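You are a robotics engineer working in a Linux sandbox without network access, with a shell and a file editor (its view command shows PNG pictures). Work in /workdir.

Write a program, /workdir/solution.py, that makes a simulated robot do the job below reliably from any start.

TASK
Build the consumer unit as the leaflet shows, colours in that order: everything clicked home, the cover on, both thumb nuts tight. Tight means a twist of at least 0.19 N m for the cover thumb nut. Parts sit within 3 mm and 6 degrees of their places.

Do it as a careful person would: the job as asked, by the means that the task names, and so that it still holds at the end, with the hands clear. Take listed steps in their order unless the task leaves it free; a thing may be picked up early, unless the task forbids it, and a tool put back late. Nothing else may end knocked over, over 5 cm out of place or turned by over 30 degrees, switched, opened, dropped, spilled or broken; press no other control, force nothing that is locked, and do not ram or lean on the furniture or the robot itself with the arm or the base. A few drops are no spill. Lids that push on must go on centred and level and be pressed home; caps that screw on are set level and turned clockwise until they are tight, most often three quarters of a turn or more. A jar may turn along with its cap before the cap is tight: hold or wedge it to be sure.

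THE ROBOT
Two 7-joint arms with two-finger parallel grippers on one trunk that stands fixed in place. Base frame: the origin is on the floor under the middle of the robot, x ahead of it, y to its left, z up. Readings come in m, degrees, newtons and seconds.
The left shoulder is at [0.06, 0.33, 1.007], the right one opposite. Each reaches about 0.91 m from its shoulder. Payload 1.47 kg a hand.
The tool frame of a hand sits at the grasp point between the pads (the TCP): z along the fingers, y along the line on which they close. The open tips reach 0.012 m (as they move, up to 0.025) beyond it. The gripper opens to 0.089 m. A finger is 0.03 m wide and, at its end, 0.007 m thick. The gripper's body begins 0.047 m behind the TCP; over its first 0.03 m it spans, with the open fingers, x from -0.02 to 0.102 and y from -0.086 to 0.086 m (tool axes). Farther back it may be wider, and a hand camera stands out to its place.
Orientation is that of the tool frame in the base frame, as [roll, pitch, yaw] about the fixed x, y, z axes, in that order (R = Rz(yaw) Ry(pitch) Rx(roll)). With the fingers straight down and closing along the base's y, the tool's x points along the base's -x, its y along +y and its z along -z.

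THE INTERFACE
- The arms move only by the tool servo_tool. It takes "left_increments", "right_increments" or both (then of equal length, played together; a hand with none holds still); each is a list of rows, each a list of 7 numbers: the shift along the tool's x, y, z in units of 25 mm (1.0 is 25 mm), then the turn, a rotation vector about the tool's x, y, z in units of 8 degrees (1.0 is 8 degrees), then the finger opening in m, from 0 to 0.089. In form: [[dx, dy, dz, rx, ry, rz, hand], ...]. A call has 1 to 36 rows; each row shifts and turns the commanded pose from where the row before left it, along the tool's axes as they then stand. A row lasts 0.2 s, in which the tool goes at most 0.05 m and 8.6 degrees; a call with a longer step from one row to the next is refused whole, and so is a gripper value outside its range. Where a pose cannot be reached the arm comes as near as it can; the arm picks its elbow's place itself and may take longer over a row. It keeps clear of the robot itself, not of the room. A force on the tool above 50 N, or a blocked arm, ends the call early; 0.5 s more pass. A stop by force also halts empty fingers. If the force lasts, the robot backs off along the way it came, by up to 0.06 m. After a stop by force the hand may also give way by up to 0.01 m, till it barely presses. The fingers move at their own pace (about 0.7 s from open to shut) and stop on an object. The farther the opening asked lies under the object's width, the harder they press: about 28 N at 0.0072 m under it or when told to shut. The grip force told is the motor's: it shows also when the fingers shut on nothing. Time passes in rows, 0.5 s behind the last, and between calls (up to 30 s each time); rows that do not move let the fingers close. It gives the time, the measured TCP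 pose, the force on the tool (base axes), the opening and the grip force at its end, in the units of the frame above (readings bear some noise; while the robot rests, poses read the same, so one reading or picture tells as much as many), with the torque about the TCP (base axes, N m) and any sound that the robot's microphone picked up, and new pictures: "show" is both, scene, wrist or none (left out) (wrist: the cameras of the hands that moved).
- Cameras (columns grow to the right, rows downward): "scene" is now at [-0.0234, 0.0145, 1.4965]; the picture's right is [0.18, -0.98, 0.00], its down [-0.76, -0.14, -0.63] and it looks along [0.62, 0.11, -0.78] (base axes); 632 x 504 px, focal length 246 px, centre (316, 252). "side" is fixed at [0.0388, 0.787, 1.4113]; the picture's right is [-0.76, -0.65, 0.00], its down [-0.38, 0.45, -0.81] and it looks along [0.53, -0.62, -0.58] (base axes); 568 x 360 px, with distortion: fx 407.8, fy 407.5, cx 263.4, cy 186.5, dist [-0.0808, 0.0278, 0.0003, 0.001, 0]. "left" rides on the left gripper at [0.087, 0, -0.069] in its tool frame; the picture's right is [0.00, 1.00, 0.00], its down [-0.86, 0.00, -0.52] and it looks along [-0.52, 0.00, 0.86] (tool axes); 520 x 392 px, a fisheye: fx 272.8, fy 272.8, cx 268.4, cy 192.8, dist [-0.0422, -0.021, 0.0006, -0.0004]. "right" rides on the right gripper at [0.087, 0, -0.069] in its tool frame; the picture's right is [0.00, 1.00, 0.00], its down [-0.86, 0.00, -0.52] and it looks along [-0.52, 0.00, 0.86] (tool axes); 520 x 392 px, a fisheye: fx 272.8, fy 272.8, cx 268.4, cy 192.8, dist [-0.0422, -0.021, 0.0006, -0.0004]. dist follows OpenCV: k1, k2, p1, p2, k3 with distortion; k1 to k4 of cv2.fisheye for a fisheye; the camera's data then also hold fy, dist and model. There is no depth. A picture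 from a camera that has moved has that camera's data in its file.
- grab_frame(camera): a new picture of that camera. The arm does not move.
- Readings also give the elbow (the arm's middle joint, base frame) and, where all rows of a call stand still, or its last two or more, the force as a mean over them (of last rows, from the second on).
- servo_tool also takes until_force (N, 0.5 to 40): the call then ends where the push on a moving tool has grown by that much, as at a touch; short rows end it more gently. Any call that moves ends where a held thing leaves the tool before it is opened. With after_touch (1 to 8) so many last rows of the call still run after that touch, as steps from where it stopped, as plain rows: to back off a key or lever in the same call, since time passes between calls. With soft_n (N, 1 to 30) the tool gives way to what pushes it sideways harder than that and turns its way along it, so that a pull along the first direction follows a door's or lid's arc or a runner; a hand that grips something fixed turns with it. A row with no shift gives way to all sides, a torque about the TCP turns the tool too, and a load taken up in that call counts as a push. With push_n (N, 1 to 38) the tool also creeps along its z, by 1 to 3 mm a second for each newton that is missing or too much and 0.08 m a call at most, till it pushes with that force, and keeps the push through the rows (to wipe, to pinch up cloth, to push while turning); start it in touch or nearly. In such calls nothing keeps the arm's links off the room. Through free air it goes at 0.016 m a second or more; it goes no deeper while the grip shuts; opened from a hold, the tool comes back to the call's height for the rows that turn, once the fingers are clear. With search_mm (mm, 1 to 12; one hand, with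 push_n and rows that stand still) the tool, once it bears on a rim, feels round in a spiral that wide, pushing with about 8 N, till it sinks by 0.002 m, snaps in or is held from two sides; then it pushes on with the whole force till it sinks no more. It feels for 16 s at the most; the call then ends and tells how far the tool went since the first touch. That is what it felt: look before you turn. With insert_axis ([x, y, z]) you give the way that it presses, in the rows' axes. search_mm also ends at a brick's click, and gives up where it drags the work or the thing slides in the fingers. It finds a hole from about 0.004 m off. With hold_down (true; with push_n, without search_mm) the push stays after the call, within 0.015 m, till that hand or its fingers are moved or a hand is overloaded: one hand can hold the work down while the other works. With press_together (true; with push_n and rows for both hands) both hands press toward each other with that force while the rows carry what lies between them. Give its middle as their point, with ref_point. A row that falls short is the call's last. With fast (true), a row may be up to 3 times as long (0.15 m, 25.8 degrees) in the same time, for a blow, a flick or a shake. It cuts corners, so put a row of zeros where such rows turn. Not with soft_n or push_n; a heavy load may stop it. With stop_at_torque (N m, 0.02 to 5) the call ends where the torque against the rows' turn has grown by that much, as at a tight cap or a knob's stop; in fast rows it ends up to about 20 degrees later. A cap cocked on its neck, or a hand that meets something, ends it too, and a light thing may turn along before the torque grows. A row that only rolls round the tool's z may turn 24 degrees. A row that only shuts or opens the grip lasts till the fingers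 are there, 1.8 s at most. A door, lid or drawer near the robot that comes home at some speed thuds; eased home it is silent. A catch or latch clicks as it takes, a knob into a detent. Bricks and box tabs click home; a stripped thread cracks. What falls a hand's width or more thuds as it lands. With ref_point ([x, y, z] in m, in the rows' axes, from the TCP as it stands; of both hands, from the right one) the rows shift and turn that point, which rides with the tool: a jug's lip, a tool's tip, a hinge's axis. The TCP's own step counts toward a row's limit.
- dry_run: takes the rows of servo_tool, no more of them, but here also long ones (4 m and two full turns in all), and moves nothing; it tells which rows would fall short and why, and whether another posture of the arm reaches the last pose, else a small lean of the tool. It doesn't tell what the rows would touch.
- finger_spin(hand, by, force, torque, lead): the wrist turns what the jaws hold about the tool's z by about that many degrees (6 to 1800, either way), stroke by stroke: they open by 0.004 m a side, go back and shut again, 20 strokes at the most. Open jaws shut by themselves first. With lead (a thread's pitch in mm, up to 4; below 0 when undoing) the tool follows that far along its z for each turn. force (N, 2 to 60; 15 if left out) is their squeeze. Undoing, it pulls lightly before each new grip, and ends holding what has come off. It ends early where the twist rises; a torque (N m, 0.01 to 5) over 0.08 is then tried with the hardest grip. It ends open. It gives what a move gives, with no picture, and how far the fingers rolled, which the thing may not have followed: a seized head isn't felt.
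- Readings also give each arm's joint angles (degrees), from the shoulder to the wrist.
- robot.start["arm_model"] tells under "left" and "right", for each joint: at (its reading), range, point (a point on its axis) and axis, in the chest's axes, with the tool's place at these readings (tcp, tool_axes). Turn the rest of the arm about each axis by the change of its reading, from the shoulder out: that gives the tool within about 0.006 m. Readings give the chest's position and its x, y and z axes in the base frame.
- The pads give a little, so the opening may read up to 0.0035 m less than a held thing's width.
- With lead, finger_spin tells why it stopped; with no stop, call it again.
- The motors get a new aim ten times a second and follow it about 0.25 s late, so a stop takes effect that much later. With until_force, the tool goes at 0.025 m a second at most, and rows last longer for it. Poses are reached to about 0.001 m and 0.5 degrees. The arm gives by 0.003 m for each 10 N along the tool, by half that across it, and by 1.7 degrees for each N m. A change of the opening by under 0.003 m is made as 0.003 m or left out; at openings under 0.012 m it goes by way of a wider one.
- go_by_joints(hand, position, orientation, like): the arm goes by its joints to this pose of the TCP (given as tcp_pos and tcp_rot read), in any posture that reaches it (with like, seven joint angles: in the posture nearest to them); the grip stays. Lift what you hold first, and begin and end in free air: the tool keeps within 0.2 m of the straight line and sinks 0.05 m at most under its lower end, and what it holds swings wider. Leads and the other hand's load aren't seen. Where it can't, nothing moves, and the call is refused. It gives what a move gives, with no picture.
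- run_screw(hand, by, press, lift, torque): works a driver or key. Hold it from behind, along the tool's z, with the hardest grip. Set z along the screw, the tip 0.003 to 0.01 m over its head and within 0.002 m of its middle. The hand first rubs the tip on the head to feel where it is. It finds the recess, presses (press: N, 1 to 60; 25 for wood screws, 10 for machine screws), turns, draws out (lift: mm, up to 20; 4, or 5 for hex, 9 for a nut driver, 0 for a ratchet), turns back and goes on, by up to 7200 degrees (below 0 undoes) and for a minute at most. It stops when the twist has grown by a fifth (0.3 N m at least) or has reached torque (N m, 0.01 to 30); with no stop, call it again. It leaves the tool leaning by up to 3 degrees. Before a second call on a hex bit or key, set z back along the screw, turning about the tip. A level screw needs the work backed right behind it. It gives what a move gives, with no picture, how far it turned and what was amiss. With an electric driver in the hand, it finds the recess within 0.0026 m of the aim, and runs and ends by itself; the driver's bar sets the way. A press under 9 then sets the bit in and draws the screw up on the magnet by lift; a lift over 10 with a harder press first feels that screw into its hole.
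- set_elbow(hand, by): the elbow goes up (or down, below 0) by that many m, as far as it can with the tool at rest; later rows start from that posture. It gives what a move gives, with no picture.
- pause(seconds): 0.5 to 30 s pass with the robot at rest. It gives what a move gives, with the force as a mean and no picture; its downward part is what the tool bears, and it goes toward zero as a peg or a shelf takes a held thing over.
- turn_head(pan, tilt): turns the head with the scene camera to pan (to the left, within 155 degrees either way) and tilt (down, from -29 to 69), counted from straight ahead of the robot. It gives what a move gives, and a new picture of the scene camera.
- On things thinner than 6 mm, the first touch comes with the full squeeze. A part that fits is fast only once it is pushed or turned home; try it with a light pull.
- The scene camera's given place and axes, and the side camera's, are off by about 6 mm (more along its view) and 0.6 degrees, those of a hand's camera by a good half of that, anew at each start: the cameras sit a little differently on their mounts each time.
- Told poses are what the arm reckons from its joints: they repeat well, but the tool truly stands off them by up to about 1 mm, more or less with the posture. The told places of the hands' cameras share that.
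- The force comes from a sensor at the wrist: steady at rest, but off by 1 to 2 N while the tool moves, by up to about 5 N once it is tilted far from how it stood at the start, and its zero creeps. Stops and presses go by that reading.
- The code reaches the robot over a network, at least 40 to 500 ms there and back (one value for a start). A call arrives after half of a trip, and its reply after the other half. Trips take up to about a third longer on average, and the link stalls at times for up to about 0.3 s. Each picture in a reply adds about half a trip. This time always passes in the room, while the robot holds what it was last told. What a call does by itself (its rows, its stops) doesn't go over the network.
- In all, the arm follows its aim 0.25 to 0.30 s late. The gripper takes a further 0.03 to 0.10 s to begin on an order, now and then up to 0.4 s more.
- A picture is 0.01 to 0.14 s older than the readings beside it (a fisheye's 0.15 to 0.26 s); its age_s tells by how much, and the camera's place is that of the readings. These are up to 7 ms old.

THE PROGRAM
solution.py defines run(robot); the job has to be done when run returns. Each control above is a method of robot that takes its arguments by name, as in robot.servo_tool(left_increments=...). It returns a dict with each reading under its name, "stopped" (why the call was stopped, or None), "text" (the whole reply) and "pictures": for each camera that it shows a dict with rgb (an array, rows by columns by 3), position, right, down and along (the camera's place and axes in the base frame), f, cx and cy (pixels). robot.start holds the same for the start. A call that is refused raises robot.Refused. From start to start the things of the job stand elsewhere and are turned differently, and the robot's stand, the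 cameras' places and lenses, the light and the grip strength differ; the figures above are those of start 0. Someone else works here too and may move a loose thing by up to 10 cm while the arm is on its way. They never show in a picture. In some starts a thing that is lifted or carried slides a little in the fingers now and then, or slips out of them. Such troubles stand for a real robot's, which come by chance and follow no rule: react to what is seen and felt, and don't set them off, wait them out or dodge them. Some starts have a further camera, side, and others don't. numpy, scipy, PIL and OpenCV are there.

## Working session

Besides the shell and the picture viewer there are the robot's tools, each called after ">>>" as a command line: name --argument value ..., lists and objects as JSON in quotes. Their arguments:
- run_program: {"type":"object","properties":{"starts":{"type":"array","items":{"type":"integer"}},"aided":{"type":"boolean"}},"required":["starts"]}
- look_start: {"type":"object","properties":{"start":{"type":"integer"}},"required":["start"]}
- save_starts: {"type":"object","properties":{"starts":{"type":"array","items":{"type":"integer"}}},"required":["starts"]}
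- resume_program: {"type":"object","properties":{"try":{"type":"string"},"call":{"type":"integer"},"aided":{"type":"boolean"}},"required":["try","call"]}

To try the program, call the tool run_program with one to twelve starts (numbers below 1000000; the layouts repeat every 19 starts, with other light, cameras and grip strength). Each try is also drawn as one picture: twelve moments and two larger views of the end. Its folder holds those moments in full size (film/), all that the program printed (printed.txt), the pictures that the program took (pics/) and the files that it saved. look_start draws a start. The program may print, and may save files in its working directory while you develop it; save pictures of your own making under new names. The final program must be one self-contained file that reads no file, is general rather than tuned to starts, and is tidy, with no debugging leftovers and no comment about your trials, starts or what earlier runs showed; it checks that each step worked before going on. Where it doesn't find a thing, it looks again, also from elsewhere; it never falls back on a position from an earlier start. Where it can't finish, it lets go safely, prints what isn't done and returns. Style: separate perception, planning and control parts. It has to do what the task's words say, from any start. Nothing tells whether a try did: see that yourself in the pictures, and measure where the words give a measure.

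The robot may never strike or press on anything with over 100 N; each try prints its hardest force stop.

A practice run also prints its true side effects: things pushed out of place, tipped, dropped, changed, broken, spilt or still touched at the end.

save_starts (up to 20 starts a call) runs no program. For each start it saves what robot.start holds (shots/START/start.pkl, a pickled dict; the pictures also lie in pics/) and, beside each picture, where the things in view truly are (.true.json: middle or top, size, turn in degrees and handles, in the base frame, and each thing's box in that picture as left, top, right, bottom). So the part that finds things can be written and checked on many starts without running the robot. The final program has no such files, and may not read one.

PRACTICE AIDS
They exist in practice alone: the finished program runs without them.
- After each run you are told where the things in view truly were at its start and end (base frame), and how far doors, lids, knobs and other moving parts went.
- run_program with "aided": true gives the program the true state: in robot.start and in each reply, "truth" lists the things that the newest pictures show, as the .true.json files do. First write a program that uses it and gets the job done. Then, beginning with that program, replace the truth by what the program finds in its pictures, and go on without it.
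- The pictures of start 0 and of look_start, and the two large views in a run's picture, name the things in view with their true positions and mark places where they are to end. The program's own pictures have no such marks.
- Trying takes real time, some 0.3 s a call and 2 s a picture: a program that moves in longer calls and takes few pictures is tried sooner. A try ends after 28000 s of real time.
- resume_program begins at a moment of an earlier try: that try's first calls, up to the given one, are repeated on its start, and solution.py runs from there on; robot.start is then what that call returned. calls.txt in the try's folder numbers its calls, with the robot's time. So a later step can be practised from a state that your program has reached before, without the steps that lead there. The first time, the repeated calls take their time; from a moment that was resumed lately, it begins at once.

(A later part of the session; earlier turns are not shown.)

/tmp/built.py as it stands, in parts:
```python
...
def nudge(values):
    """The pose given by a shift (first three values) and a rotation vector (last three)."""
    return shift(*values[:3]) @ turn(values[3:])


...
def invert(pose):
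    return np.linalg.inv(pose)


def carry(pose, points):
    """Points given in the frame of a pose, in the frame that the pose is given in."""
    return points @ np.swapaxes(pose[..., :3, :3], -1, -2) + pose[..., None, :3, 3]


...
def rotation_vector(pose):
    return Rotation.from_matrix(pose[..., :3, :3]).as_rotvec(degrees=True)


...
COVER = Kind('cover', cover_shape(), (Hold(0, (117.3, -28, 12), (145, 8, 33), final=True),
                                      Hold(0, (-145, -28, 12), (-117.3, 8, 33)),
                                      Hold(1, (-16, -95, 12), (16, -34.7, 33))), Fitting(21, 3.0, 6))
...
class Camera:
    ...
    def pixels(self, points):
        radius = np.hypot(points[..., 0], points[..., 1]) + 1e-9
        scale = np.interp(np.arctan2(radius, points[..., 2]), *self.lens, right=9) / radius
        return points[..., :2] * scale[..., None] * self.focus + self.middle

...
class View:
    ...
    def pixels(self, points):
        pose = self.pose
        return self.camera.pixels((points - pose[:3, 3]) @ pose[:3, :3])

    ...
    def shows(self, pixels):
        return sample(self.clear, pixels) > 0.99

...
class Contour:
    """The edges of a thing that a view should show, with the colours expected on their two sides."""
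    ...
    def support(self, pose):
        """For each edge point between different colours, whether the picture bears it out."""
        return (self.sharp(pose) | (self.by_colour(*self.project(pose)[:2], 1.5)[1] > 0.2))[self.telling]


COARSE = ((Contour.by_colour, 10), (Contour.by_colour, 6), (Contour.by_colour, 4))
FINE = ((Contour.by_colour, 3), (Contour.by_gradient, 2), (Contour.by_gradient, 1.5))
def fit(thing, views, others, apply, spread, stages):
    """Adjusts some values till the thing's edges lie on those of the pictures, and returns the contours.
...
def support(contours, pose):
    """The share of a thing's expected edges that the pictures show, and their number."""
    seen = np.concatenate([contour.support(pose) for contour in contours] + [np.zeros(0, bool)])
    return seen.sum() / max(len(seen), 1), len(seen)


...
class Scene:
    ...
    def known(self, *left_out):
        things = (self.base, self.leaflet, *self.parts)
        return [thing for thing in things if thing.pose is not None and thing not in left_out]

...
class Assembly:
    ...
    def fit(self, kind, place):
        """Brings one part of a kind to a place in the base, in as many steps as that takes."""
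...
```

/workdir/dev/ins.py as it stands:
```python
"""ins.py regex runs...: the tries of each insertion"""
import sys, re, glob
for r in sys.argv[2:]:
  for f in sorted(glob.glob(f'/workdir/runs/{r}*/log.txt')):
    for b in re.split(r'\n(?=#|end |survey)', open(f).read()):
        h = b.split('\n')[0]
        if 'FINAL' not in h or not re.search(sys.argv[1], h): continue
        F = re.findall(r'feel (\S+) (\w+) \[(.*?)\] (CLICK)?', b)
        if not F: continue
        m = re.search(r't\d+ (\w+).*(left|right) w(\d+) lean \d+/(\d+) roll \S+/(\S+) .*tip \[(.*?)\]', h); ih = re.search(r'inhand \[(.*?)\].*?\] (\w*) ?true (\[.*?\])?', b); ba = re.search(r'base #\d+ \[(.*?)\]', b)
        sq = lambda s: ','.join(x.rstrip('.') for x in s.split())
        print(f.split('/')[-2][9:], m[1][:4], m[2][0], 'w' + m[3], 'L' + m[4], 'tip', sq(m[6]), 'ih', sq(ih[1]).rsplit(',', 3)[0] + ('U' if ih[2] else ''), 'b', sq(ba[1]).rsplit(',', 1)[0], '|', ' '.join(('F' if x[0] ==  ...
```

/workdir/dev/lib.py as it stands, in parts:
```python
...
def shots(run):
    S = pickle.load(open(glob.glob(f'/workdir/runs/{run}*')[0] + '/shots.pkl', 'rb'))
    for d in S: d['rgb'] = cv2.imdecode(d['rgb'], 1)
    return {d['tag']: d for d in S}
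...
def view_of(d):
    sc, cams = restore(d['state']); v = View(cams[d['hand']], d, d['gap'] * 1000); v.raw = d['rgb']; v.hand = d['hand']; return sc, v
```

```bash
cd /workdir && for s in 62 66 67; do echo == $s; grep -A26 -E 'surge module.*FINAL' runs/027_start$s/log.txt | cut -c1-170 | sed 's/; the commanded.*//' | awk '/^#/{n++} n<2'; done; grep -h -A5 'press on' runs/02[57]*/log.txt | grep -E 'press|feel' | cut -c1-90 | tail -60
```

```text
== 62
#193 t441 surge module r2 [ 724. -483.] right w45 lean 60/30 roll -125/-105 FINAL tip [ 9.2  0.  51.1] c11.3 cpu4.0
   check #198 [ 0.   0.1 -1.6 -0.4 -0.  -0. ] 
   inhand [-3.9  0.2 -1.1 -0.3  5.9  0.1] [  1. 268.] used true [ 0.3  0.8 -0.7] 4
   base #205 [-1.  -0.   0.1] [645.1  85.3]
     feel 14 True [0.5 0.1 4.6]  gap 44.9
      #210 servo_tool ['heard: pop, snap']
     feel 39.0 False [-4.4  0.6 -1.2] CLICK gap 44.9
   press on surge module
     feel 10 True [ 1.5  0.7 -0. ]  gap 0.0
     feel 39.0 True [ 4.8  1.8 -0.7]  gap 0.0
   pressed left lean 0 False
   press on main switch
     feel 10 True [0.5 0.9 0.3]  gap 0.0
      #225 servo_tool ['heard: snap']
     feel 39.0 True [ 0.2  0.2 -0.9] CLICK gap 0.0
   pressed left lean 0 True
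== 66
#234 t472 surge module r2 [ 599. -433.] right w45 lean 60/30 roll 7/-102 FINAL tip [ 9.2  0.  51.1] c11.3 cpu4.4
   check #239 [ 0.  -0.4 -1.9 -0.1  0.  -0. ] 
      #246 go_by_joints REFUSED it found no way there; nothing moved
   inhand [ 0.2  0.1 -1.8 -0.1  1.1  0.2] [  0.9 228. ]  true [ 0.1 -0.1  0.8] 1
   base #249 [ 0.1 -0.8  0. ] [694.9  35.4]
     feel 14 True [ 0.3 -0.9  3.8]  gap 45.2
      #254 servo_tool ['heard: pop, snap']
     feel 39.0 False [-3.1  0.1 -2. ] CLICK gap 44.8
   press on surge module
     feel 10 True [ 0.9  0.4 -0.2]  gap 0.0
     feel 39.0 True [-0.3  0.3 -0.2]  gap 0.0
   pressed left lean 0 False
   press on main switch
     feel 10 True [0.2 1.1 0.9]  gap 0.0
     feel 39.0 False [0.2 4.2 0.8]  gap 0.0
   pressed left lean 1 False
== 67
#243 t506 surge module r2 [ 693. -526.] right w45 lean 60/30 roll -1/-94 FINAL tip [ 9.2  0.  51.1] c10.8 cpu4.1
   check #248 [ 0.   0.5 -0.2  0.1  0.   0. ] 
      #255 go_by_joints REFUSED it found no way there; nothing moved
   inhand [-0.4  0.  -2.2  0.   0.6 -0.1] [  1. 249.] used true [-0.2 -0.1 -1.5] 0
   base #258 [-0.7  0.2  0. ] [644.9 -14.2]
     feel 14 True [0.1 0.3 4.2]  gap 44.9
      #263 servo_tool ['heard: pop, snap']
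     feel 39.0 False [-5.4  0.6 -2.2] CLICK gap 45.2
   press on surge module
     feel 10 True [1.3 0.3 0.3]  gap 0.0
     feel 39.0 True [ 5.9  1.7 -0.3]  gap 0.0
   pressed left lean 1 False
   press on main switch
     feel 10 True [0.4 0.7 0.3]  gap 0.0
     feel 39.0 True [0.8 5.5 1. ]  gap 0.0
   pressed left lean 0 False
   press on earth leakage module
     feel 10 True [-0.3  0.2 -0.4]  gap 0.0
     feel 39.0 True [-0.4  0.5 -0.4]  gap 0.0
   pressed left lean 0 False
   press on surge module
     feel 10 True [ 0.2 -0.1 -0.1]  gap 0.0
     feel 39.0 True [ 0.2  0.7 -0.1]  gap 0.0
   pressed left lean 0 False
   press on main switch
     feel 10 True [-0.1  0.6  0.8]  gap 0.0
     feel 39.0 False [0.3 4.6 1. ]  gap 0.0
   pressed left lean 1 False
   press on neutral bar
     feel 10 True [ 0.2  0.5 -0.5]  gap 0.0
     feel 39.0 True [-0.2  0.1 -1.7] CLICK gap 0.0
   pressed left lean 0 True
   press on surge module
     feel 10 True [1.3 0.3 0.3]  gap 0.0
     feel 39.0 True [ 5.9  1.7 -0.3]  gap 0.0
   pressed left lean 1 False
   press on main switch
     feel 10 True [0.4 0.7 0.3]  gap 0.0
     feel 39.0 True [0.8 5.5 1. ]  gap 0.0
   pressed left lean 0 False
   press on neutral bar
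     feel 10 True [ 0.4  0.3 -0. ]  gap 0.0
     feel 39.0 True [ 0.5  0.1 -1. ] CLICK gap 0.0
   pressed left lean 10 True
   press on earth bar
     feel 10 True [ 0.2  0.2 -0.4]  gap 0.0
     feel 39.0 True [-0.1  0.8 -1.1] CLICK gap 0.0
   pressed right lean 20 True
   press on cable grommet
     feel 10 True [0.  0.6 5.8]  gap 0.0
     feel 39.0 False [ 2.6 12.   6.1]  gap 0.0
   pressed left lean 2 False
   press on cable grommet
     feel 10 True [-0.1  0.3  5.4]  gap 0.0
     feel 39.0 False [2.7 9.6 6. ]  gap 0.0
   pressed left lean 2 False
   press on neutral bar
     feel 10 True [0.6 0.1 0.6]  gap 0.0
     feel 39.0 True [ 0.4  0.7 -0.6] CLICK gap 0.0
   pressed left lean 10 True
   press on earth bar
     feel 10 True [0.1 0.3 1.2]  gap 0.0
     feel 39.0 True [ 0.2 -0.2 -0.2] CLICK gap 0.0
   pressed left lean 20 True
   press on blanking plate
     feel 10 True [-0.4  0.6  5.9]  gap 0.0
     feel 39.0 True [-0.6  5.1  4.4]  gap 0.0
   pressed right lean 2 False
   press on blanking plate
     feel 10 False [-0.3 -0.1 -7.8]  gap 0.0
     feel 39.0 True [-0.6  1.3 -8. ]  gap 0.0
   pressed right lean 1 False
   press on earth bar
     feel 10 True [0.4 0.2 0.4]  gap 0.0
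     feel 39.0 True [-0.1  0.6 -0.7] CLICK gap 0.0
   pressed left lean 10 True
```

```bash
cd /workdir && ls runs/027_start67 | head; sed -n '260,266p' runs/027_start67/calls.txt | cut -c1-300; grep -h "50 N\|above" runs/027*/log.txt | sort | uniq -c | sort -rn | head -8 | cut -c1-250
```

```text
calls.txt
film
film.png
log.txt
pics
printed.txt
shots.pkl
solution.py
states.pkl
260 547.2 s servo_tool
261 553.9 s servo_tool
262 554.7 s servo_tool
263 556.1 s servo_tool
264 557.2 s servo_tool
265 560.0 s go_by_joints
266 562.5 s go_by_joints
     13    TROUBLE in install the part met something above its place
      5      feel 3 stopped 12.4 above
      3      feel 6 stopped 6.3 above
      3      feel 3 stopped 12.5 above
      2      feel 6 stopped 5.8 above
      2      feel 6 stopped 5.7 above
      2      feel 6 stopped 5.6 above
      2      feel 3 stopped 16.1 above
```

```bash
cd /workdir && python dev/ins.py 'cover' 024 025 027 | cut -c1-200;  grep -h -A4 -E 'cover.*FINAL' runs/02[457]*/log.txt | grep inhand | cut -c1-120
```

```text
19 cove l w28 L0 tip 131.2,-12.9,27 ih 0.1,0,-0.3 b 0.9,0.8 | -0.7,-1.2,1.5* 
24 cove l w28 L0 tip 131.2,-12.9,27 ih -0.3,-0.1,0 b 0.7,0.9 | 1.1,-0.1,-0.2* 
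28 cove l w28 L20 tip 131.2,-11.1,30.1 ih -1.3,-0.2,0.6 b -0.9,0.3 | -1,-0.8,13.1* 0.1,1.8,15.9* -0.4,0.1,15.2* -0.7,-1,13.6* 0.2,-1.1,13.2* 
38 cove l w28 L0 tip 131.2,-13.8,25.8 ih -0.4,0.2,-0.2 b 0.7,0.6 | 0.1,0.2,-0* 
39 cove l w28 L20 tip 131.2,-7.9,28.7 ih -1.5,-0.1,0.9 b -0.4,-0.1 | 0.6,0.1,0* 
40 cove l w28 L20 tip 131.2,-8.8,31.1 ih -0.2,0.2,1U b -1.1,0.2 | 0.3,0.1,17.8* -0.2,1.4,17.8* -1,0.4,17.5* 0.1,-1,1.3* 
41 cove l w28 L10 tip 131.2,-11.1,28.8 ih 0.4,-0.3,-1.2 b -0,1.1 | 0,-0.2,0.3* 
42 cove l w28 L20 tip 131.2,-4.9,32.5 ih -0.4,0.1,-1.2U b 0.4,0.4 | 0.4,-0.1,-0.2* 
44 cove l w28 L0 tip 131.2,-13.8,25.8 ih -0.9,0.1,0.3 b 0.9,0.1 | 0.2,0.1,-0.1* 
62 cove l w28 L0 tip 131.2,-13.8,25.8 ih 0.1,-0,0.1 b 0.3,1.1 | 0.5,-0.1,14.5* 0.1,-0.9,-0.1* 
64 cove l w28 L20 tip 131.2,-8.8,31.1 ih -2.2,0.1,2.4U b 1,1.1 | -0.1,0.1,5* 0.1,-0.7,4.7* 0.3,-1,5* -0.6,-0,18.1* -0.5,-0.3,3.8* POP
64 cove l w28 L20 tip 131.2,-8.8,31.1 ih 0.4,-1.3,-0.9U b 0,0 | 0.5,0.4,-0.3* -0.3,0.3,-0.9 F0.3,0.3,-0.6 -0.3,-0.1,-0.9 F0.3,0.1,-0.5 
65 cove l w28 L20 tip 131.2,-7.9,28.7 ih -0.7,-0.1,1 b 0.6,0.9 | 0.4,-0.6,0.3* 
66 cove l w28 L20 tip 131.2,-8.8,31.1 ih -1,0.2,0.7 b -0.1,0.8 | -0.4,-0.6,2.7* 
67 cove l w28 L20 tip 131.2,-7.9,28.7 ih -0.8,-1.3,-0.9U b 0.3,-0.3 | -0.9,0.3,2.5 
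68 cove r w28 L0 tip 131.2,-10,25.8 ih -0.1,-0.1,-0.4 b 0.7,0.4 | 0.3,0.4,-0* 
69 cove l w28 L20 tip 131.2,-8.8,31.1 ih -0.4,1.3,-7U b 0.3,0.3 | 0.5,0.2,-2* 
70 cove l w28 L0 tip 131.2,-10,25.8 ih -1.3,-0.9,-6.2U b -0.1,-0.1 | -0.3,-0.4,-3.1* 
   inhand [ 0.1  0.  -0.3 -0.1  0.4 -0.3] [  0.9 148. ]  true [-1.   1.3  0. ] 0
   inhand [-0.3 -0.1  0.  -0.1  0.3 -0.2] [  0.9 163. ]  true [0.2 0.5 0.9] 0
   inhand [-1.3 -0.2  0.6  0.1  0.8 -0.1] [  0.8 119. ]  true [ 1.  -0.8 -0.3] 0
   inhand [-0.4  0.2 -0.2 -0.1  1.4 -0.4] [  0.9 137. ]  true [-0.4  0.1  0. ] 0
   inhand [-1.5 -0.1  0.9  0.1  1.   0.1] [  0.8 142. ]  true [ 1.4 -0.3 -0.5] 0
   inhand [-0.2  0.2  1.   1.  -0.4 -0. ] [  0.9 119. ] used true [ 1.8 -1.  -2.9] 1
   inhand [ 0.4 -0.3 -1.2 -0.2 -0.5 -0.1] [  0.8 114. ]  true [ 1.  -0.9 -1.7] 1
   inhand [-0.4  0.1 -1.2  1.5 -0.1 -0.2] [  0.9 163. ] used true [ 2.6 -0.3 -4.8] 2
   inhand [-0.9  0.1  0.3 -0.1  1.3 -0.3] [  0.9 171. ]  true [ 0.5  0.5 -0.3] 0
   inhand [ 0.1 -0.   0.1 -0.2  0.1 -0.3] [  1. 168.]  true [0.5 1.2 0.4] 0
   inhand [-2.2  0.1  2.4  1.2  2.5 -0.1] [ 0.9 79. ] used true [ 1.5 -0.1 -3.9] 1
   inhand [-0.7 -0.1  1.   0.3  0.9 -0.1] [  0.9 141. ]  true [-0.5 -0.1 -0.7] 0
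   inhand [-1.   0.2  0.7  0.5  0.8 -0.2] [  0.9 107. ]  true [-0.5 -0.3 -0.7] 0
   inhand [-0.8 -1.3 -0.9 -1.2  0.1  0. ] [  1. 113.] used true [ 0.2  0.3 -2.5] 1
   inhand [-0.1 -0.1 -0.4  0.3 -0.1  0.1] [  1. 165.]  true [-0.1 -0.5 -1.2] 1
   inhand [-0.4  1.3 -7.   3.7  4.3  0.7] [  0.9 198. ] used true [  0.3  -1.5 -16.1] 7
   inhand [-1.3 -0.9 -6.2 -1.4 -0.5  0. ] [  0.9 129. ] used true [ -0.8  -1.1 -11.9] 4
```

```bash
cd /workdir && export OMP_NUM_THREADS=1 OPENBLAS_NUM_THREADS=1 && cat > dev/cov6.py <<'EOF'
exec(open('dev/lib.py').read())
for run in sys.argv[1:]:
    S = shots(run); out=[]
    for tag, d in S.items():
        if not d['state']: continue
        T = d['state']['things']
        if not T[2+13][1]: continue
        sc, v = view_of(d); cover = sc.parts[13]
        if d['held']: sc.parts[d['held'][0]].pose = None
        start = cover.pose; C = COVER.shape.corners
        shown = v.shows(v.pixels(carry(start, C))).mean()
        if shown < 0.3: continue
        def apply(values): cover.pose = start @ nudge(values)
        s0 = support([Contour(v, cover, sc.known(cover))], start)
        cs = fit(cover, [v], sc.known(cover), apply, [2,2,10,4,4,1], COARSE*2+FINE)
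        d6 = invert(start) @ cover.pose
        print(run, tag, 'shown %.2f' % shown, np.round(s0,2), np.round(support(cs, cover.pose),2), d6[:3,3], rotation_vector(d6), 'max %.1f' % np.linalg.norm(carry(cover.pose, C)-carry(start, C), axis=1).max())
EOF
python dev/cov6.py 027_start66 027_start68 027_start65 027_start70 027_start62 2>&1 | head -70
```

```text
027_start66 527 shown 0.48 [  0.03 174.  ] [  0.78 170.  ] [ 1.67  0.05 12.21] [ 1.48  6.86 -1.46] max 33.3
027_start66 539 shown 0.64 [  0.61 237.  ] [  1. 264.] [-3.57  0.19  9.98] [-0.01  4.08  0.04] max 20.6
027_start66 543 shown 0.62 [  0.48 231.  ] [  1. 244.] [-3.9  -0.18 10.24] [0.13 4.44 0.18] max 22.0
027_start66 545 shown 0.88 [  0.47 339.  ] [  1. 360.] [-3.08 -0.61 10.86] [-0.06  4.35  0.15] max 22.1
027_start66 551 shown 0.50 [  0.44 235.  ] [  1. 242.] [-2.81 -1.17  9.84] [ 0.24  4.65 -0.03] max 22.1
027_start66 554 shown 0.44 [  0.8 104. ] [ 1. 99.] [-2.94 -0.58  9.49] [0.18 3.65 0.02] max 19.2
027_start66 556 shown 0.49 [  0.51 133.  ] [ 1. 72.] [-3.52 -1.22 11.72] [0.3  4.4  0.31] max 23.7
027_start66 561 shown 0.47 [  0.32 182.  ] [  1. 155.] [-1.77 -0.56  8.88] [ 0.18  4.89 -0.05] max 21.6
027_start66 570 shown 0.69 [  0.61 239.  ] [  1. 266.] [-3.49 -0.1  10.12] [0.   4.14 0.01] max 20.8
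027_start66 573 shown 0.62 [  0.49 234.  ] [  1. 242.] [-3.7  -0.35 10.36] [0.08 4.37 0.17] max 21.9
027_start66 575 shown 0.88 [  0.46 337.  ] [  1. 362.] [-2.99 -0.66 11.11] [-0.06  4.21  0.1 ] max 22.0
027_start66 584 shown 0.33 [ 0.25 24.  ] [ 1. 20.] [ 0.04 -1.71 12.  ] [0.21 4.38 0.15] max 23.7
027_start66 595 shown 0.48 [  0.04 171.  ] [  0.76 186.  ] [-1.99 -1.25  9.36] [ 0.83  5.81 -0.69] max 25.5
027_start66 607 shown 0.67 [  0.61 237.  ] [  1. 266.] [-3.75 -0.02 10.03] [-0.06  4.13  0.09] max 20.8
027_start66 610 shown 0.63 [  0.49 240.  ] [  1. 241.] [-3.63 -0.27 10.4 ] [-0.02  4.21  0.14] max 21.3
027_start66 612 shown 0.38 [ 1. 23.] [ 1. 13.] [-3.14  0.72  7.04] [ 0.36  3.16 -0.19] max 15.9
027_start66 620 shown 0.34 [ 0.12 26.  ] [ 1. 21.] [ 0.04 -1.72 11.89] [0.24 4.38 0.19] max 23.6
027_start66 631 shown 0.48 [  0.03 173.  ] [  0.76 191.  ] [-3.62 -0.94 10.  ] [-0.11  4.3   0.14] max 21.3
027_start66 644 shown 0.69 [  0.59 239.  ] [  1. 265.] [-3.67 -0.22 10.16] [0.02 4.21 0.04] max 21.1
027_start66 647 shown 0.62 [  0.48 237.  ] [  1. 246.] [-3.9  -0.43 10.21] [-0.08  4.42  0.24] max 21.7
027_start66 649 shown 0.35 [ 1. 23.] [1. 8.] [-2.12  1.07  5.75] [ 0.46  2.27 -0.41] max 12.5
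027_start66 657 shown 0.34 [ 0.07 29.  ] [ 1. 23.] [ 0.05 -1.85 11.93] [0.2  4.39 0.21] max 23.6
027_start66 668 shown 0.48 [  0.05 170.  ] [  0.78 181.  ] [-2.63 -0.13 11.23] [-0.36  4.18  0.25] max 22.5
027_start66 680 shown 0.66 [  0.6 237. ] [  1. 265.] [-3.31  0.11  9.72] [-0.11  4.06  0.01] max 20.4
027_start66 683 shown 0.62 [  0.47 238.  ] [  1. 247.] [-3.59 -0.49 10.25] [0.   4.48 0.18] max 21.9
027_start66 685 shown 0.45 [ 1. 23.] [ 1. 36.] [-4.44  0.18  7.69] [0.07 4.01 0.05] max 18.4
027_start66 693 shown 0.34 [ 0.31 26.  ] [ 1. 21.] [ 0.04 -1.79 11.81] [0.23 4.34 0.17] max 23.4
027_start66 704 shown 0.48 [  0.02 174.  ] [  0.77 191.  ] [-3.29 -0.66 10.28] [-0.38  4.11  0.3 ] max 21.5
027_start66 716 shown 0.66 [  0.6 239. ] [  0.99 266.  ] [-3.59 -0.11  9.98] [0.03 4.12 0.03] max 20.7
027_start66 719 shown 0.62 [  0.5 237. ] [  1. 245.] [-3.72 -0.32 10.42] [0.06 4.26 0.16] max 21.6
027_start66 721 shown 0.45 [ 1. 23.] [ 0.95 40.  ] [-4.87  0.22  8.43] [0.13 4.35 0.13] max 20.2
027_start66 729 shown 0.34 [ 0.13 30.  ] [ 1. 21.] [ 0.04 -1.61 11.85] [0.22 4.37 0.17] max 23.5
027_start66 740 shown 0.48 [  0.03 172.  ] [  0.39 181.  ] [ 0.36 -0.72  9.74] [-0.24  1.63  1.72] max 15.7
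027_start66 753 shown 0.64 [  0.62 239.  ] [  1. 267.] [-3.42 -0.28 10.14] [-0.05  4.27  0.16] max 21.2
027_start66 756 shown 0.62 [  0.5 238. ] [  1. 243.] [-3.79 -0.46 10.39] [0.01 4.38 0.21] max 21.8
027_start66 758 shown 0.37 [ 1. 23.] [ 1. 16.] [-2.88  0.91  6.02] [ 0.08  3.   -0.19] max 14.0
027_start66 766 shown 0.34 [ 0.31 26.  ] [ 1. 21.] [ 0.04 -1.73 11.86] [0.23 4.33 0.21] max 23.4
027_start66 777 shown 0.48 [  0.02 171.  ] [  0.79 175.  ] [-0.07  0.06 11.38] [ 0.55  5.51 -0.5 ] max 26.6
027_start66 789 shown 0.67 [  0.59 239.  ] [  1. 267.] [-3.26 -0.13 10.24] [-0.03  4.07  0.12] max 20.7
027_start66 792 shown 0.62 [  0.5 235. ] [  1. 244.] [-3.59 -0.24 10.2 ] [0.   4.25 0.2 ] max 21.3
027_start66 794 shown 0.45 [ 1. 23.] [ 1. 28.] [-4.09  0.48  7.75] [0.2  3.89 0.1 ] max 18.4
027_start66 802 shown 0.34 [ 0.17 30.  ] [ 1. 21.] [ 0.04 -1.68 11.68] [0.22 4.35 0.18] max 23.3
027_start66 813 shown 0.48 [  0.06 174.  ] [  0.78 175.  ] [-1.47 -1.14  9.22] [ 0.82  5.75 -0.64] max 25.3
027_start66 825 shown 0.67 [  0.61 237.  ] [  0.98 265.  ] [-3.33 -0.13 10.28] [-0.06  3.96 -0.1 ] max 20.6
027_start66 828 shown 0.62 [  0.49 231.  ] [  1. 241.] [-3.34 -0.41 10.39] [-0.06  4.32  0.12] max 21.6
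027_start66 830 shown 0.44 [ 1. 23.] [ 0.95 37.  ] [-4.13  0.34  7.52] [ 0.19  3.87 -0.05] max 18.0
027_start66 838 shown 0.34 [ 0.07 29.  ] [ 1. 21.] [ 0.04 -1.6  12.01] [0.27 4.35 0.13] max 23.7
027_start66 849 shown 0.48 [  0.02 171.  ] [  0.74 187.  ] [-3.04 -0.95  9.68] [-0.09  4.35  0.02] max 21.0
027_start66 861 shown 0.62 [  0.61 237.  ] [  1. 265.] [-3.35  0.32  9.65] [-0.02  3.99  0.02] max 20.0
027_start66 864 shown 0.62 [  0.48 230.  ] [  1. 244.] [-3.73 -0.27  9.99] [0.1  4.32 0.16] max 21.4
027_start66 866 shown 0.45 [ 1. 23.] [ 0.97 35.  ] [-4.39  0.32  7.68] [0.11 4.03 0.09] max 18.5
027_start66 874 shown 0.34 [ 0.07 29.  ] [ 1. 23.] [ 0.05 -1.85 11.94] [0.21 4.36 0.21] max 23.6
027_start66 885 shown 0.48 [  0.02 174.  ] [  0.77 173.  ] [-0.96 -0.99  9.71] [ 1.01  6.01 -0.85] max 26.9
027_start66 897 shown 0.67 [  0.6 237. ] [  1. 266.] [-3.42 -0.02  9.88] [-0.    3.97 -0.  ] max 20.2
027_start66 900 shown 0.62 [  0.49 240.  ] [  1. 247.] [-3.54 -0.37  9.9 ] [0.04 4.37 0.13] max 21.3
027_start66 902 shown 0.45 [ 1. 23.] [ 1. 29.] [-3.69  0.55  7.31] [0.16 3.73 0.  ] max 17.4
027_start66 910 shown 0.34 [ 0.07 29.  ] [ 1. 23.] [ 0.04 -1.64 11.82] [0.21 4.26 0.05] max 23.2
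027_start66 921 shown 0.48 [  0.04 176.  ] [  0.75 185.  ] [-2.37 -1.1   9.29] [ 0.38  5.08 -0.32] max 22.8
027_start66 933 shown 0.65 [  0.61 239.  ] [  0.99 266.  ] [-3.41 -0.29  9.95] [-0.09  4.01 -0.03] max 20.5
027_start66 936 shown 0.63 [  0.47 238.  ] [  1. 247.] [-3.34 -0.25 10.32] [0.07 4.25 0.04] max 21.4
027_start66 938 shown 0.35 [ 1. 23.] [ 1. 19.] [-2.17  1.07  4.9 ] [ 0.21  2.43 -0.48] max 11.7
027_start66 946 shown 0.34 [ 0.07 29.  ] [ 1. 22.] [ 0.04 -1.73 11.95] [0.27 4.37 0.16] max 23.7
027_start66 957 shown 0.48 [  0.04 172.  ] [  0.74 186.  ] [-2.82 -1.1   9.56] [ 0.19  4.71 -0.23] max 21.9
027_start66 969 shown 0.67 [  0.61 237.  ] [  0.97 266.  ] [-3.1   0.09  9.82] [-0.05  4.15  0.08] max 20.6
027_start66 972 shown 0.62 [  0.46 237.  ] [  1. 250.] [-3.33 -0.68 10.4 ] [0.02 4.13 0.12] max 21.1
027_start66 974 shown 0.37 [ 1. 23.] [ 1. 21.] [-4.12  0.56  6.31] [ 0.29  3.43 -0.05] max 15.9
027_start66 982 shown 0.34 [ 0.07 29.  ] [ 1. 22.] [ 0.04 -1.75 11.77] [0.24 4.35 0.22] max 23.4
027_start66 993 shown 0.48 [  0.03 176.  ] [  0.75 183.  ] [-1.54 -1.33  9.39] [ 0.82  5.7  -0.63] max 25.3
027_start68 435 shown 0.38 [ 1. 64.] [ 1. 77.] [-0.45  0.6   0.61] [-0.52  0.31 -0.07] max 2.6
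027_start68 441 shown 0.45 [  0.92 189.  ] [  0.94 193.  ] [ 0.41 -0.4   0.01] [-0.01 -0.07  0.26] max 1.4
```

```bash
cd /workdir && export OMP_NUM_THREADS=1 OPENBLAS_NUM_THREADS=1 && python dev/cov6.py 027_start68 027_start65 027_start70 027_start62 027_start64 027_start67 2>&1 | sed 's/027_start//; s/  */ /g' | cut -c1-130 | head -50
```

```text
68 435 shown 0.38 [ 1. 64.] [ 1. 77.] [-0.45 0.6 0.61] [-0.52 0.31 -0.07] max 2.6
68 441 shown 0.45 [ 0.92 189. ] [ 0.94 193. ] [ 0.41 -0.4 0.01] [-0.01 -0.07 0.26] max 1.4
68 559 shown 0.45 [ 1. 122.] [ 1. 136.] [-0.25 -0.04 0.08] [-0.29 0.06 0.38] max 1.5
68 678 shown 0.47 [ 0.93 212. ] [ 0.93 212. ] [-0.47 -0.38 0.29] [-0.1 -0.04 0.23] max 1.3
68 709 shown 0.47 [ 0.93 203. ] [ 0.93 203. ] [-0.31 -0.16 0.35] [-0.01 -0.05 0.2 ] max 1.0
65 496 shown 0.43 [ 0.91 160. ] [ 0.93 169. ] [ 0.65 -0.9 0.87] [-0.23 -0.31 0.19] max 2.3
65 614 shown 0.72 [ 0.96 165. ] [ 0.95 185. ] [ 0.01 -0.02 -0.93] [-0.13 0.29 0.27] max 2.0
65 731 shown 0.47 [ 0.94 217. ] [ 0.93 216. ] [-0.93 -0.56 -0.64] [ 0.13 -0.14 0.24] max 2.1
65 748 shown 0.50 [ 1. 140.] [ 1. 144.] [ 1.26 -0.17 0.33] [0.42 0.28 0.11] max 2.3
65 791 shown 0.50 [ 1. 47.] [ 1. 47.] [ 0.02 -0.18 0.04] [-0.12 0.22 0.22] max 1.2
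65 793 shown 0.91 [ 1. 153.] [ 1. 154.] [-0.81 0.02 -0.25] [0.14 0.08 0.26] max 1.4
65 795 shown 0.45 [ 1. 164.] [ 1. 167.] [0.2 0.22 0.61] [0.05 0.24 0.09] max 1.3
65 812 shown 0.47 [ 0.93 213. ] [ 0.93 210. ] [-0.24 0.32 -0.51] [ 0.03 -0.16 0.12] max 1.0
70 483 shown 0.47 [ 0.86 176. ] [ 0.88 192. ] [1.01 1.22 1.48] [-0.59 -0.77 0.39] max 5.2
70 604 shown 0.48 [ 1. 41.] [ 0.98 49. ] [-0.78 0.09 0.02] [-0.04 0.18 0.02] max 1.0
70 719 shown 0.50 [ 0.99 168. ] [ 1. 164.] [-0.61 0. 0.39] [ 0.26 0.23 -0.17] max 1.5
70 750 shown 0.47 [ 0.93 210. ] [ 0.93 205. ] [-1.78 -1.27 0.18] [-0.07 -0.07 0.28] max 3.0
62 411 shown 0.48 [ 0.89 188. ] [ 0.89 201. ] [ 0.24 -2.43 -1.6 ] [ 0.39 0.56 -0.47] max 5.4
62 531 shown 0.38 [ 0.89 132. ] [ 0.89 129. ] [ 0.16 -0.44 -0.58] [-0.21 -0.15 0. ] max 1.4
62 654 shown 0.47 [ 0.93 215. ] [ 0.93 217. ] [ 0.09 -0.16 0.07] [ 0.07 -0.12 0. ] max 0.5
62 665 shown 0.34 [ 1. 17.] [ 1. 17.] [-0.3 0.1 2.68] [-0.21 1.16 0.11] max 6.0
62 671 shown 0.47 [ 0.93 208. ] [ 0.93 210. ] [ 0.42 0.04 -0.2 ] [ 0.16 -0.11 0.01] max 0.9
64 652 shown 0.92 [ 1. 211.] [ 1. 235.] [ 0.8 -0.78 0.08] [-0.1 0.09 0.21] max 1.8
64 655 shown 1.00 [ 0.97 238. ] [ 1. 253.] [ 0.29 -0.52 0.07] [-0.35 -0.14 0.47] max 2.0
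64 657 shown 0.91 [ 1. 64.] [ 0.99 76. ] [-0.22 -0.77 -0.75] [-0.07 0.03 0.48] max 2.4
64 665 shown 0.50 [ 1. 120.] [ 1. 132.] [-1.21 0.26 -0.13] [ 0.29 -0.11 0.36] max 2.2
64 676 shown 0.44 [ 0.89 152. ] [ 0.92 160. ] [ 0.18 -1.44 -1.98] [ 0.29 0.76 -0.16] max 4.9
64 790 shown 0.55 [ 1. 46.] [ 1. 33.] [-1.69 1.38 0.05] [ 0.31 -0.14 0.38] max 3.4
64 805 shown 0.51 [0. 0.] [0. 0.] [-0.74 -0.01 -0.81] [-0.27 -0.3 -0. ] max 2.2
64 826 shown 0.72 [ 1. 148.] [ 1. 166.] [-0.05 -0.52 -0.3 ] [-0.3 0.15 0.37] max 1.7
64 942 shown 0.48 [ 1. 105.] [ 1. 105.] [-0.15 -0.51 -0.1 ] [0.18 0.06 0.39] max 1.8
64 948 shown 0.47 [ 0.9 136. ] [ 0.88 136. ] [ 0.1 -0.35 -0.47] [-0.06 -0.04 0.2 ] max 1.1
64 965 shown 0.47 [ 0.9 138. ] [ 0.9 140. ] [ 0.66 -0.15 -0.49] [ 0.16 -0.17 0.26] max 1.8
67 436 shown 0.42 [ 0.02 123. ] [ 0.06 97. ] [ 0.02 -0.5 -0.92] [ 1.65 -0.04 0. ] max 4.1
67 442 shown 0.45 [ 0.01 179. ] [ 0.75 179. ] [-0.54 -0.77 9.65] [ 0.9 5.98 -0.8 ] max 26.7
67 564 shown 0.72 [ 0.94 165. ] [ 0.94 170. ] [-0.32 -0.44 -0.1 ] [-0.15 -0.08 -0.14] max 1.0
67 690 shown 0.89 [ 1. 148.] [ 1. 151.] [ 0.28 -0.47 -0.68] [-0.08 -0.25 -0.1 ] max 1.5
67 692 shown 0.75 [ 1. 173.] [ 1. 237.] [0.08 0.08 0.29] [-0.2 -0.15 -0.12] max 1.0
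67 694 shown 0.99 [ 1. 299.] [ 1. 304.] [-0.16 -0.39 -0.35] [-0.21 -0. -0.09] max 0.9
67 698 shown 0.50 [ 1. 104.] [ 1. 96.] [-0.59 -0.67 -1.19] [ 0.25 -0.36 0.03] max 2.8
67 702 shown 0.50 [1. 2.] [1. 2.] [-0.21 0.31 -0.2 ] [ 0.11 0.02 -0.06] max 0.6
67 712 shown 0.47 [ 0.92 211. ] [ 0.93 211. ] [-0.07 -0.14 -0.26] [ 0. -0.14 -0.09] max 0.7
67 759 shown 0.47 [ 0.93 202. ] [ 0.93 206. ] [-0.06 0.08 -0.3 ] [ 0.01 -0.11 -0.05] max 0.7
```

```bash
cd /workdir && for k in 'bar' 'grommet' 'blank'; do python dev/ins.py $k 025 027 | sed 's/ tip \([^ ]*\)/ \1/; s/ b [^ ]*//' | awk -F'|' '{n=split($2,a," "); s=""; for(i=1;i<=n;i++){m=split(a[i],b,","); s=s" "(substr(a[i],1,1)=="F"?"F":"") b[m]}; split($1,h," "); printf "%s%s%s:%s; ", h[1], h[4], h[5], s} END {print "\n"}'; done
```

```text
38w14L0: 4.6 6.6 6.7 6.1 6.1; 38w80L10: 2.1 F0.1 0.5 F-0.4*; 39w80L10: 2.3 F-0.6 -0 F-1.2*; 39w80L10: 1.5 F-1*; 40w80L10: 1.7 F-1 -0.7 F-1.5*; 40w80L20: 1 F-0.5 0.1 F-0.9*; 41w14L0: 1.6 F-2.5*; 41w80L10: 1.4 F-0.9*; 42w14L0: 2 F0.9*; 42w14L0: 2.1 F-2.3*; 43w14L0: 1.6 F-3.3*; 43w14L0: 1.2 F-3 -1.4 F-2.5*; 44w14L0: 2 F-2.2*; 44w80L10: 2.1 F-0.6 0.2 F-0.6*; 47w80L10: 6.2 6.9 6.9 6.7 1.9; 47w80L20: 3.1 F-2.5*; 48w14L0: 1.7 F0.1*; 48w14L0: 1.8 F-2.1*; 49w80L10: 2.2 F-0.4 0.5 F-0.8*; 49w80L10: 1.8 F-0.4 0.8 F-0.1*; 62w14L0: 1.6 F-2.4*; 62w14L0: 2.2 F-1.8*; 64w14L0: 7.3 7.4 7 9.3 7.1; 64w14L0: 2 F-1.1*; 65w80L0: 5.6 5.4 5.2 5 5; 65w14L0: 2.1 F-2.4*; 65w14L0: 2.5 F1*; 66w80L10: 2.4 F0.3 0.5 F-0.4*; 66w80L10: 1.8 F0.1 1.6 F0.3*; 67w14L0: 4 F0.9 -0.5 F-1.7*; 67w14L0: 1.9 F-2.5*; 68w80L10: 1.9 F-0.1 -0 F-1*; 68w80L10: 1.8 F-1.1 -0.4 F-1.1*; 69w80L10: 5.2 2.3 F-0 0.6 F-0.6*; 69w80L10: 1.9 F-0.1 1.2 F-0.2*; 70w14L0: 1.7 F-2*; 70w14L0: 2.3 F-2.3*; 71w14L0: 1.5 F-2.4*; 71w80L10: 2 F-0.4 0.4 F-0.7*; 

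38w27L0: 1.2 F-1.1*; 38w27L0: 1.2 F0*; 39w27L0: 1 F-3.2*; 39w27L0: 1.7 F-2.6*; 40w27L0: 1.3 F-3*; 40w27L0: 1.1 F0.1*; 41w27L0: 1.5 F0.4*; 41w27L0: -0.7* F-3.6*; 42w27L10: 1 F-0.3*; 42w27L10: 1.5 F-3.3*; 43w27L10: 1 F-0.3*; 43w27L0: 0.6* F-3.3*; 44w27L0: 1.4 F-0.7*; 44w27L10: 0.6 F-0.8*; 45w27L0: 5.6 F0.2*; 45w27L0: -0.4* F-3.2*; 46w27L0: 0.7* F-1.4*; 46w27L0: 0.3* F-2.7*; 47w27L0: 1.4 F-0.1*; 47w27L0: 1.3 F-0.4*; 48w27L0: 0.5 F-1.2*; 48w27L10: 1.5 F-2.9*; 49w27L0: 0.9 F-2.5*; 49w27L0: 1.5 F-2*; 62w27L10: 1.6 F0.3*; 62w27L0: 1.3 F-2.6*; 64w27L0: 0.5 F-1.2*; 64w27L0: -0.8* F-1*; 65w27L0: 1.4 F-2.4*; 65w27L0: 0.5 F-3.6*; 66w27L0: 1.5 F-2*; 66w27L0: 1.3 F-0.1*; 67w27L0: -1.2* F-1.2*; 67w27L10: 1.3 F-3.2*; 68w27L0: 1.3 F-2.4*; 68w27L0: 1.8 F-3.2*; 69w27L0: 1 F-0.5*; 69w27L0: 3.9 F-1.4 5.8 F6.1 5.4; 69w27L0: 1.2 F-0.1*; 70w27L0: 1.5 F-1.5*; 70w27L0: 5.2 F-2.5*; 71w27L0: 1.5 F-2*; 71w27L0: 0.6 F-3.1*; 

38w27L10: 1.7 F-1.9*; 38w27L10: 2 F-4*; 39w27L0: 2.7 F-0*; 39w27L0: 6.6 F-1.5*; 40w27L0: 7.5 8.2 8.2 1.5 F-0.6*; 40w27L0: 7.7 7.6 7.3 6.3 F2.2; 41w27L0: 1.5 F-0*; 41w27L10: 2.6 F-3.3*; 42w27L0: 1.7 F-0*; 42w27L0: 2 F-0*; 44w27L0: 4.7 F-0.2*; 44w27L10: 3.1 F-2.8*; 62w28L0: 1.5 F-1.1*; 62w28L0: 2.3 F-0.5*; 64w28L0: 0.4 F-1.2*; 64w28L0: 0.7 F-4*; 65w28L0: 0* F-1.3*; 65w28L0: 12.1 12.1 12 12 12.1; 65w28L0: 7.1 0.7* F-0.6*; 67w28L0: 0.8 F-1.7*; 67w28L0: 0.6 F-2.5*; 68w28L0: 0.1* F-2.4*; 68w28L0: 0.8 F-2.8*; 69w28L0: 1.6 F-1.1*; 69w28L10: 5.4 F4 5.9 F4.4 -7.8; 70w28L0: 1.4 F-0.8*; 70w28L0: 2.1 F-0.8*; 
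```

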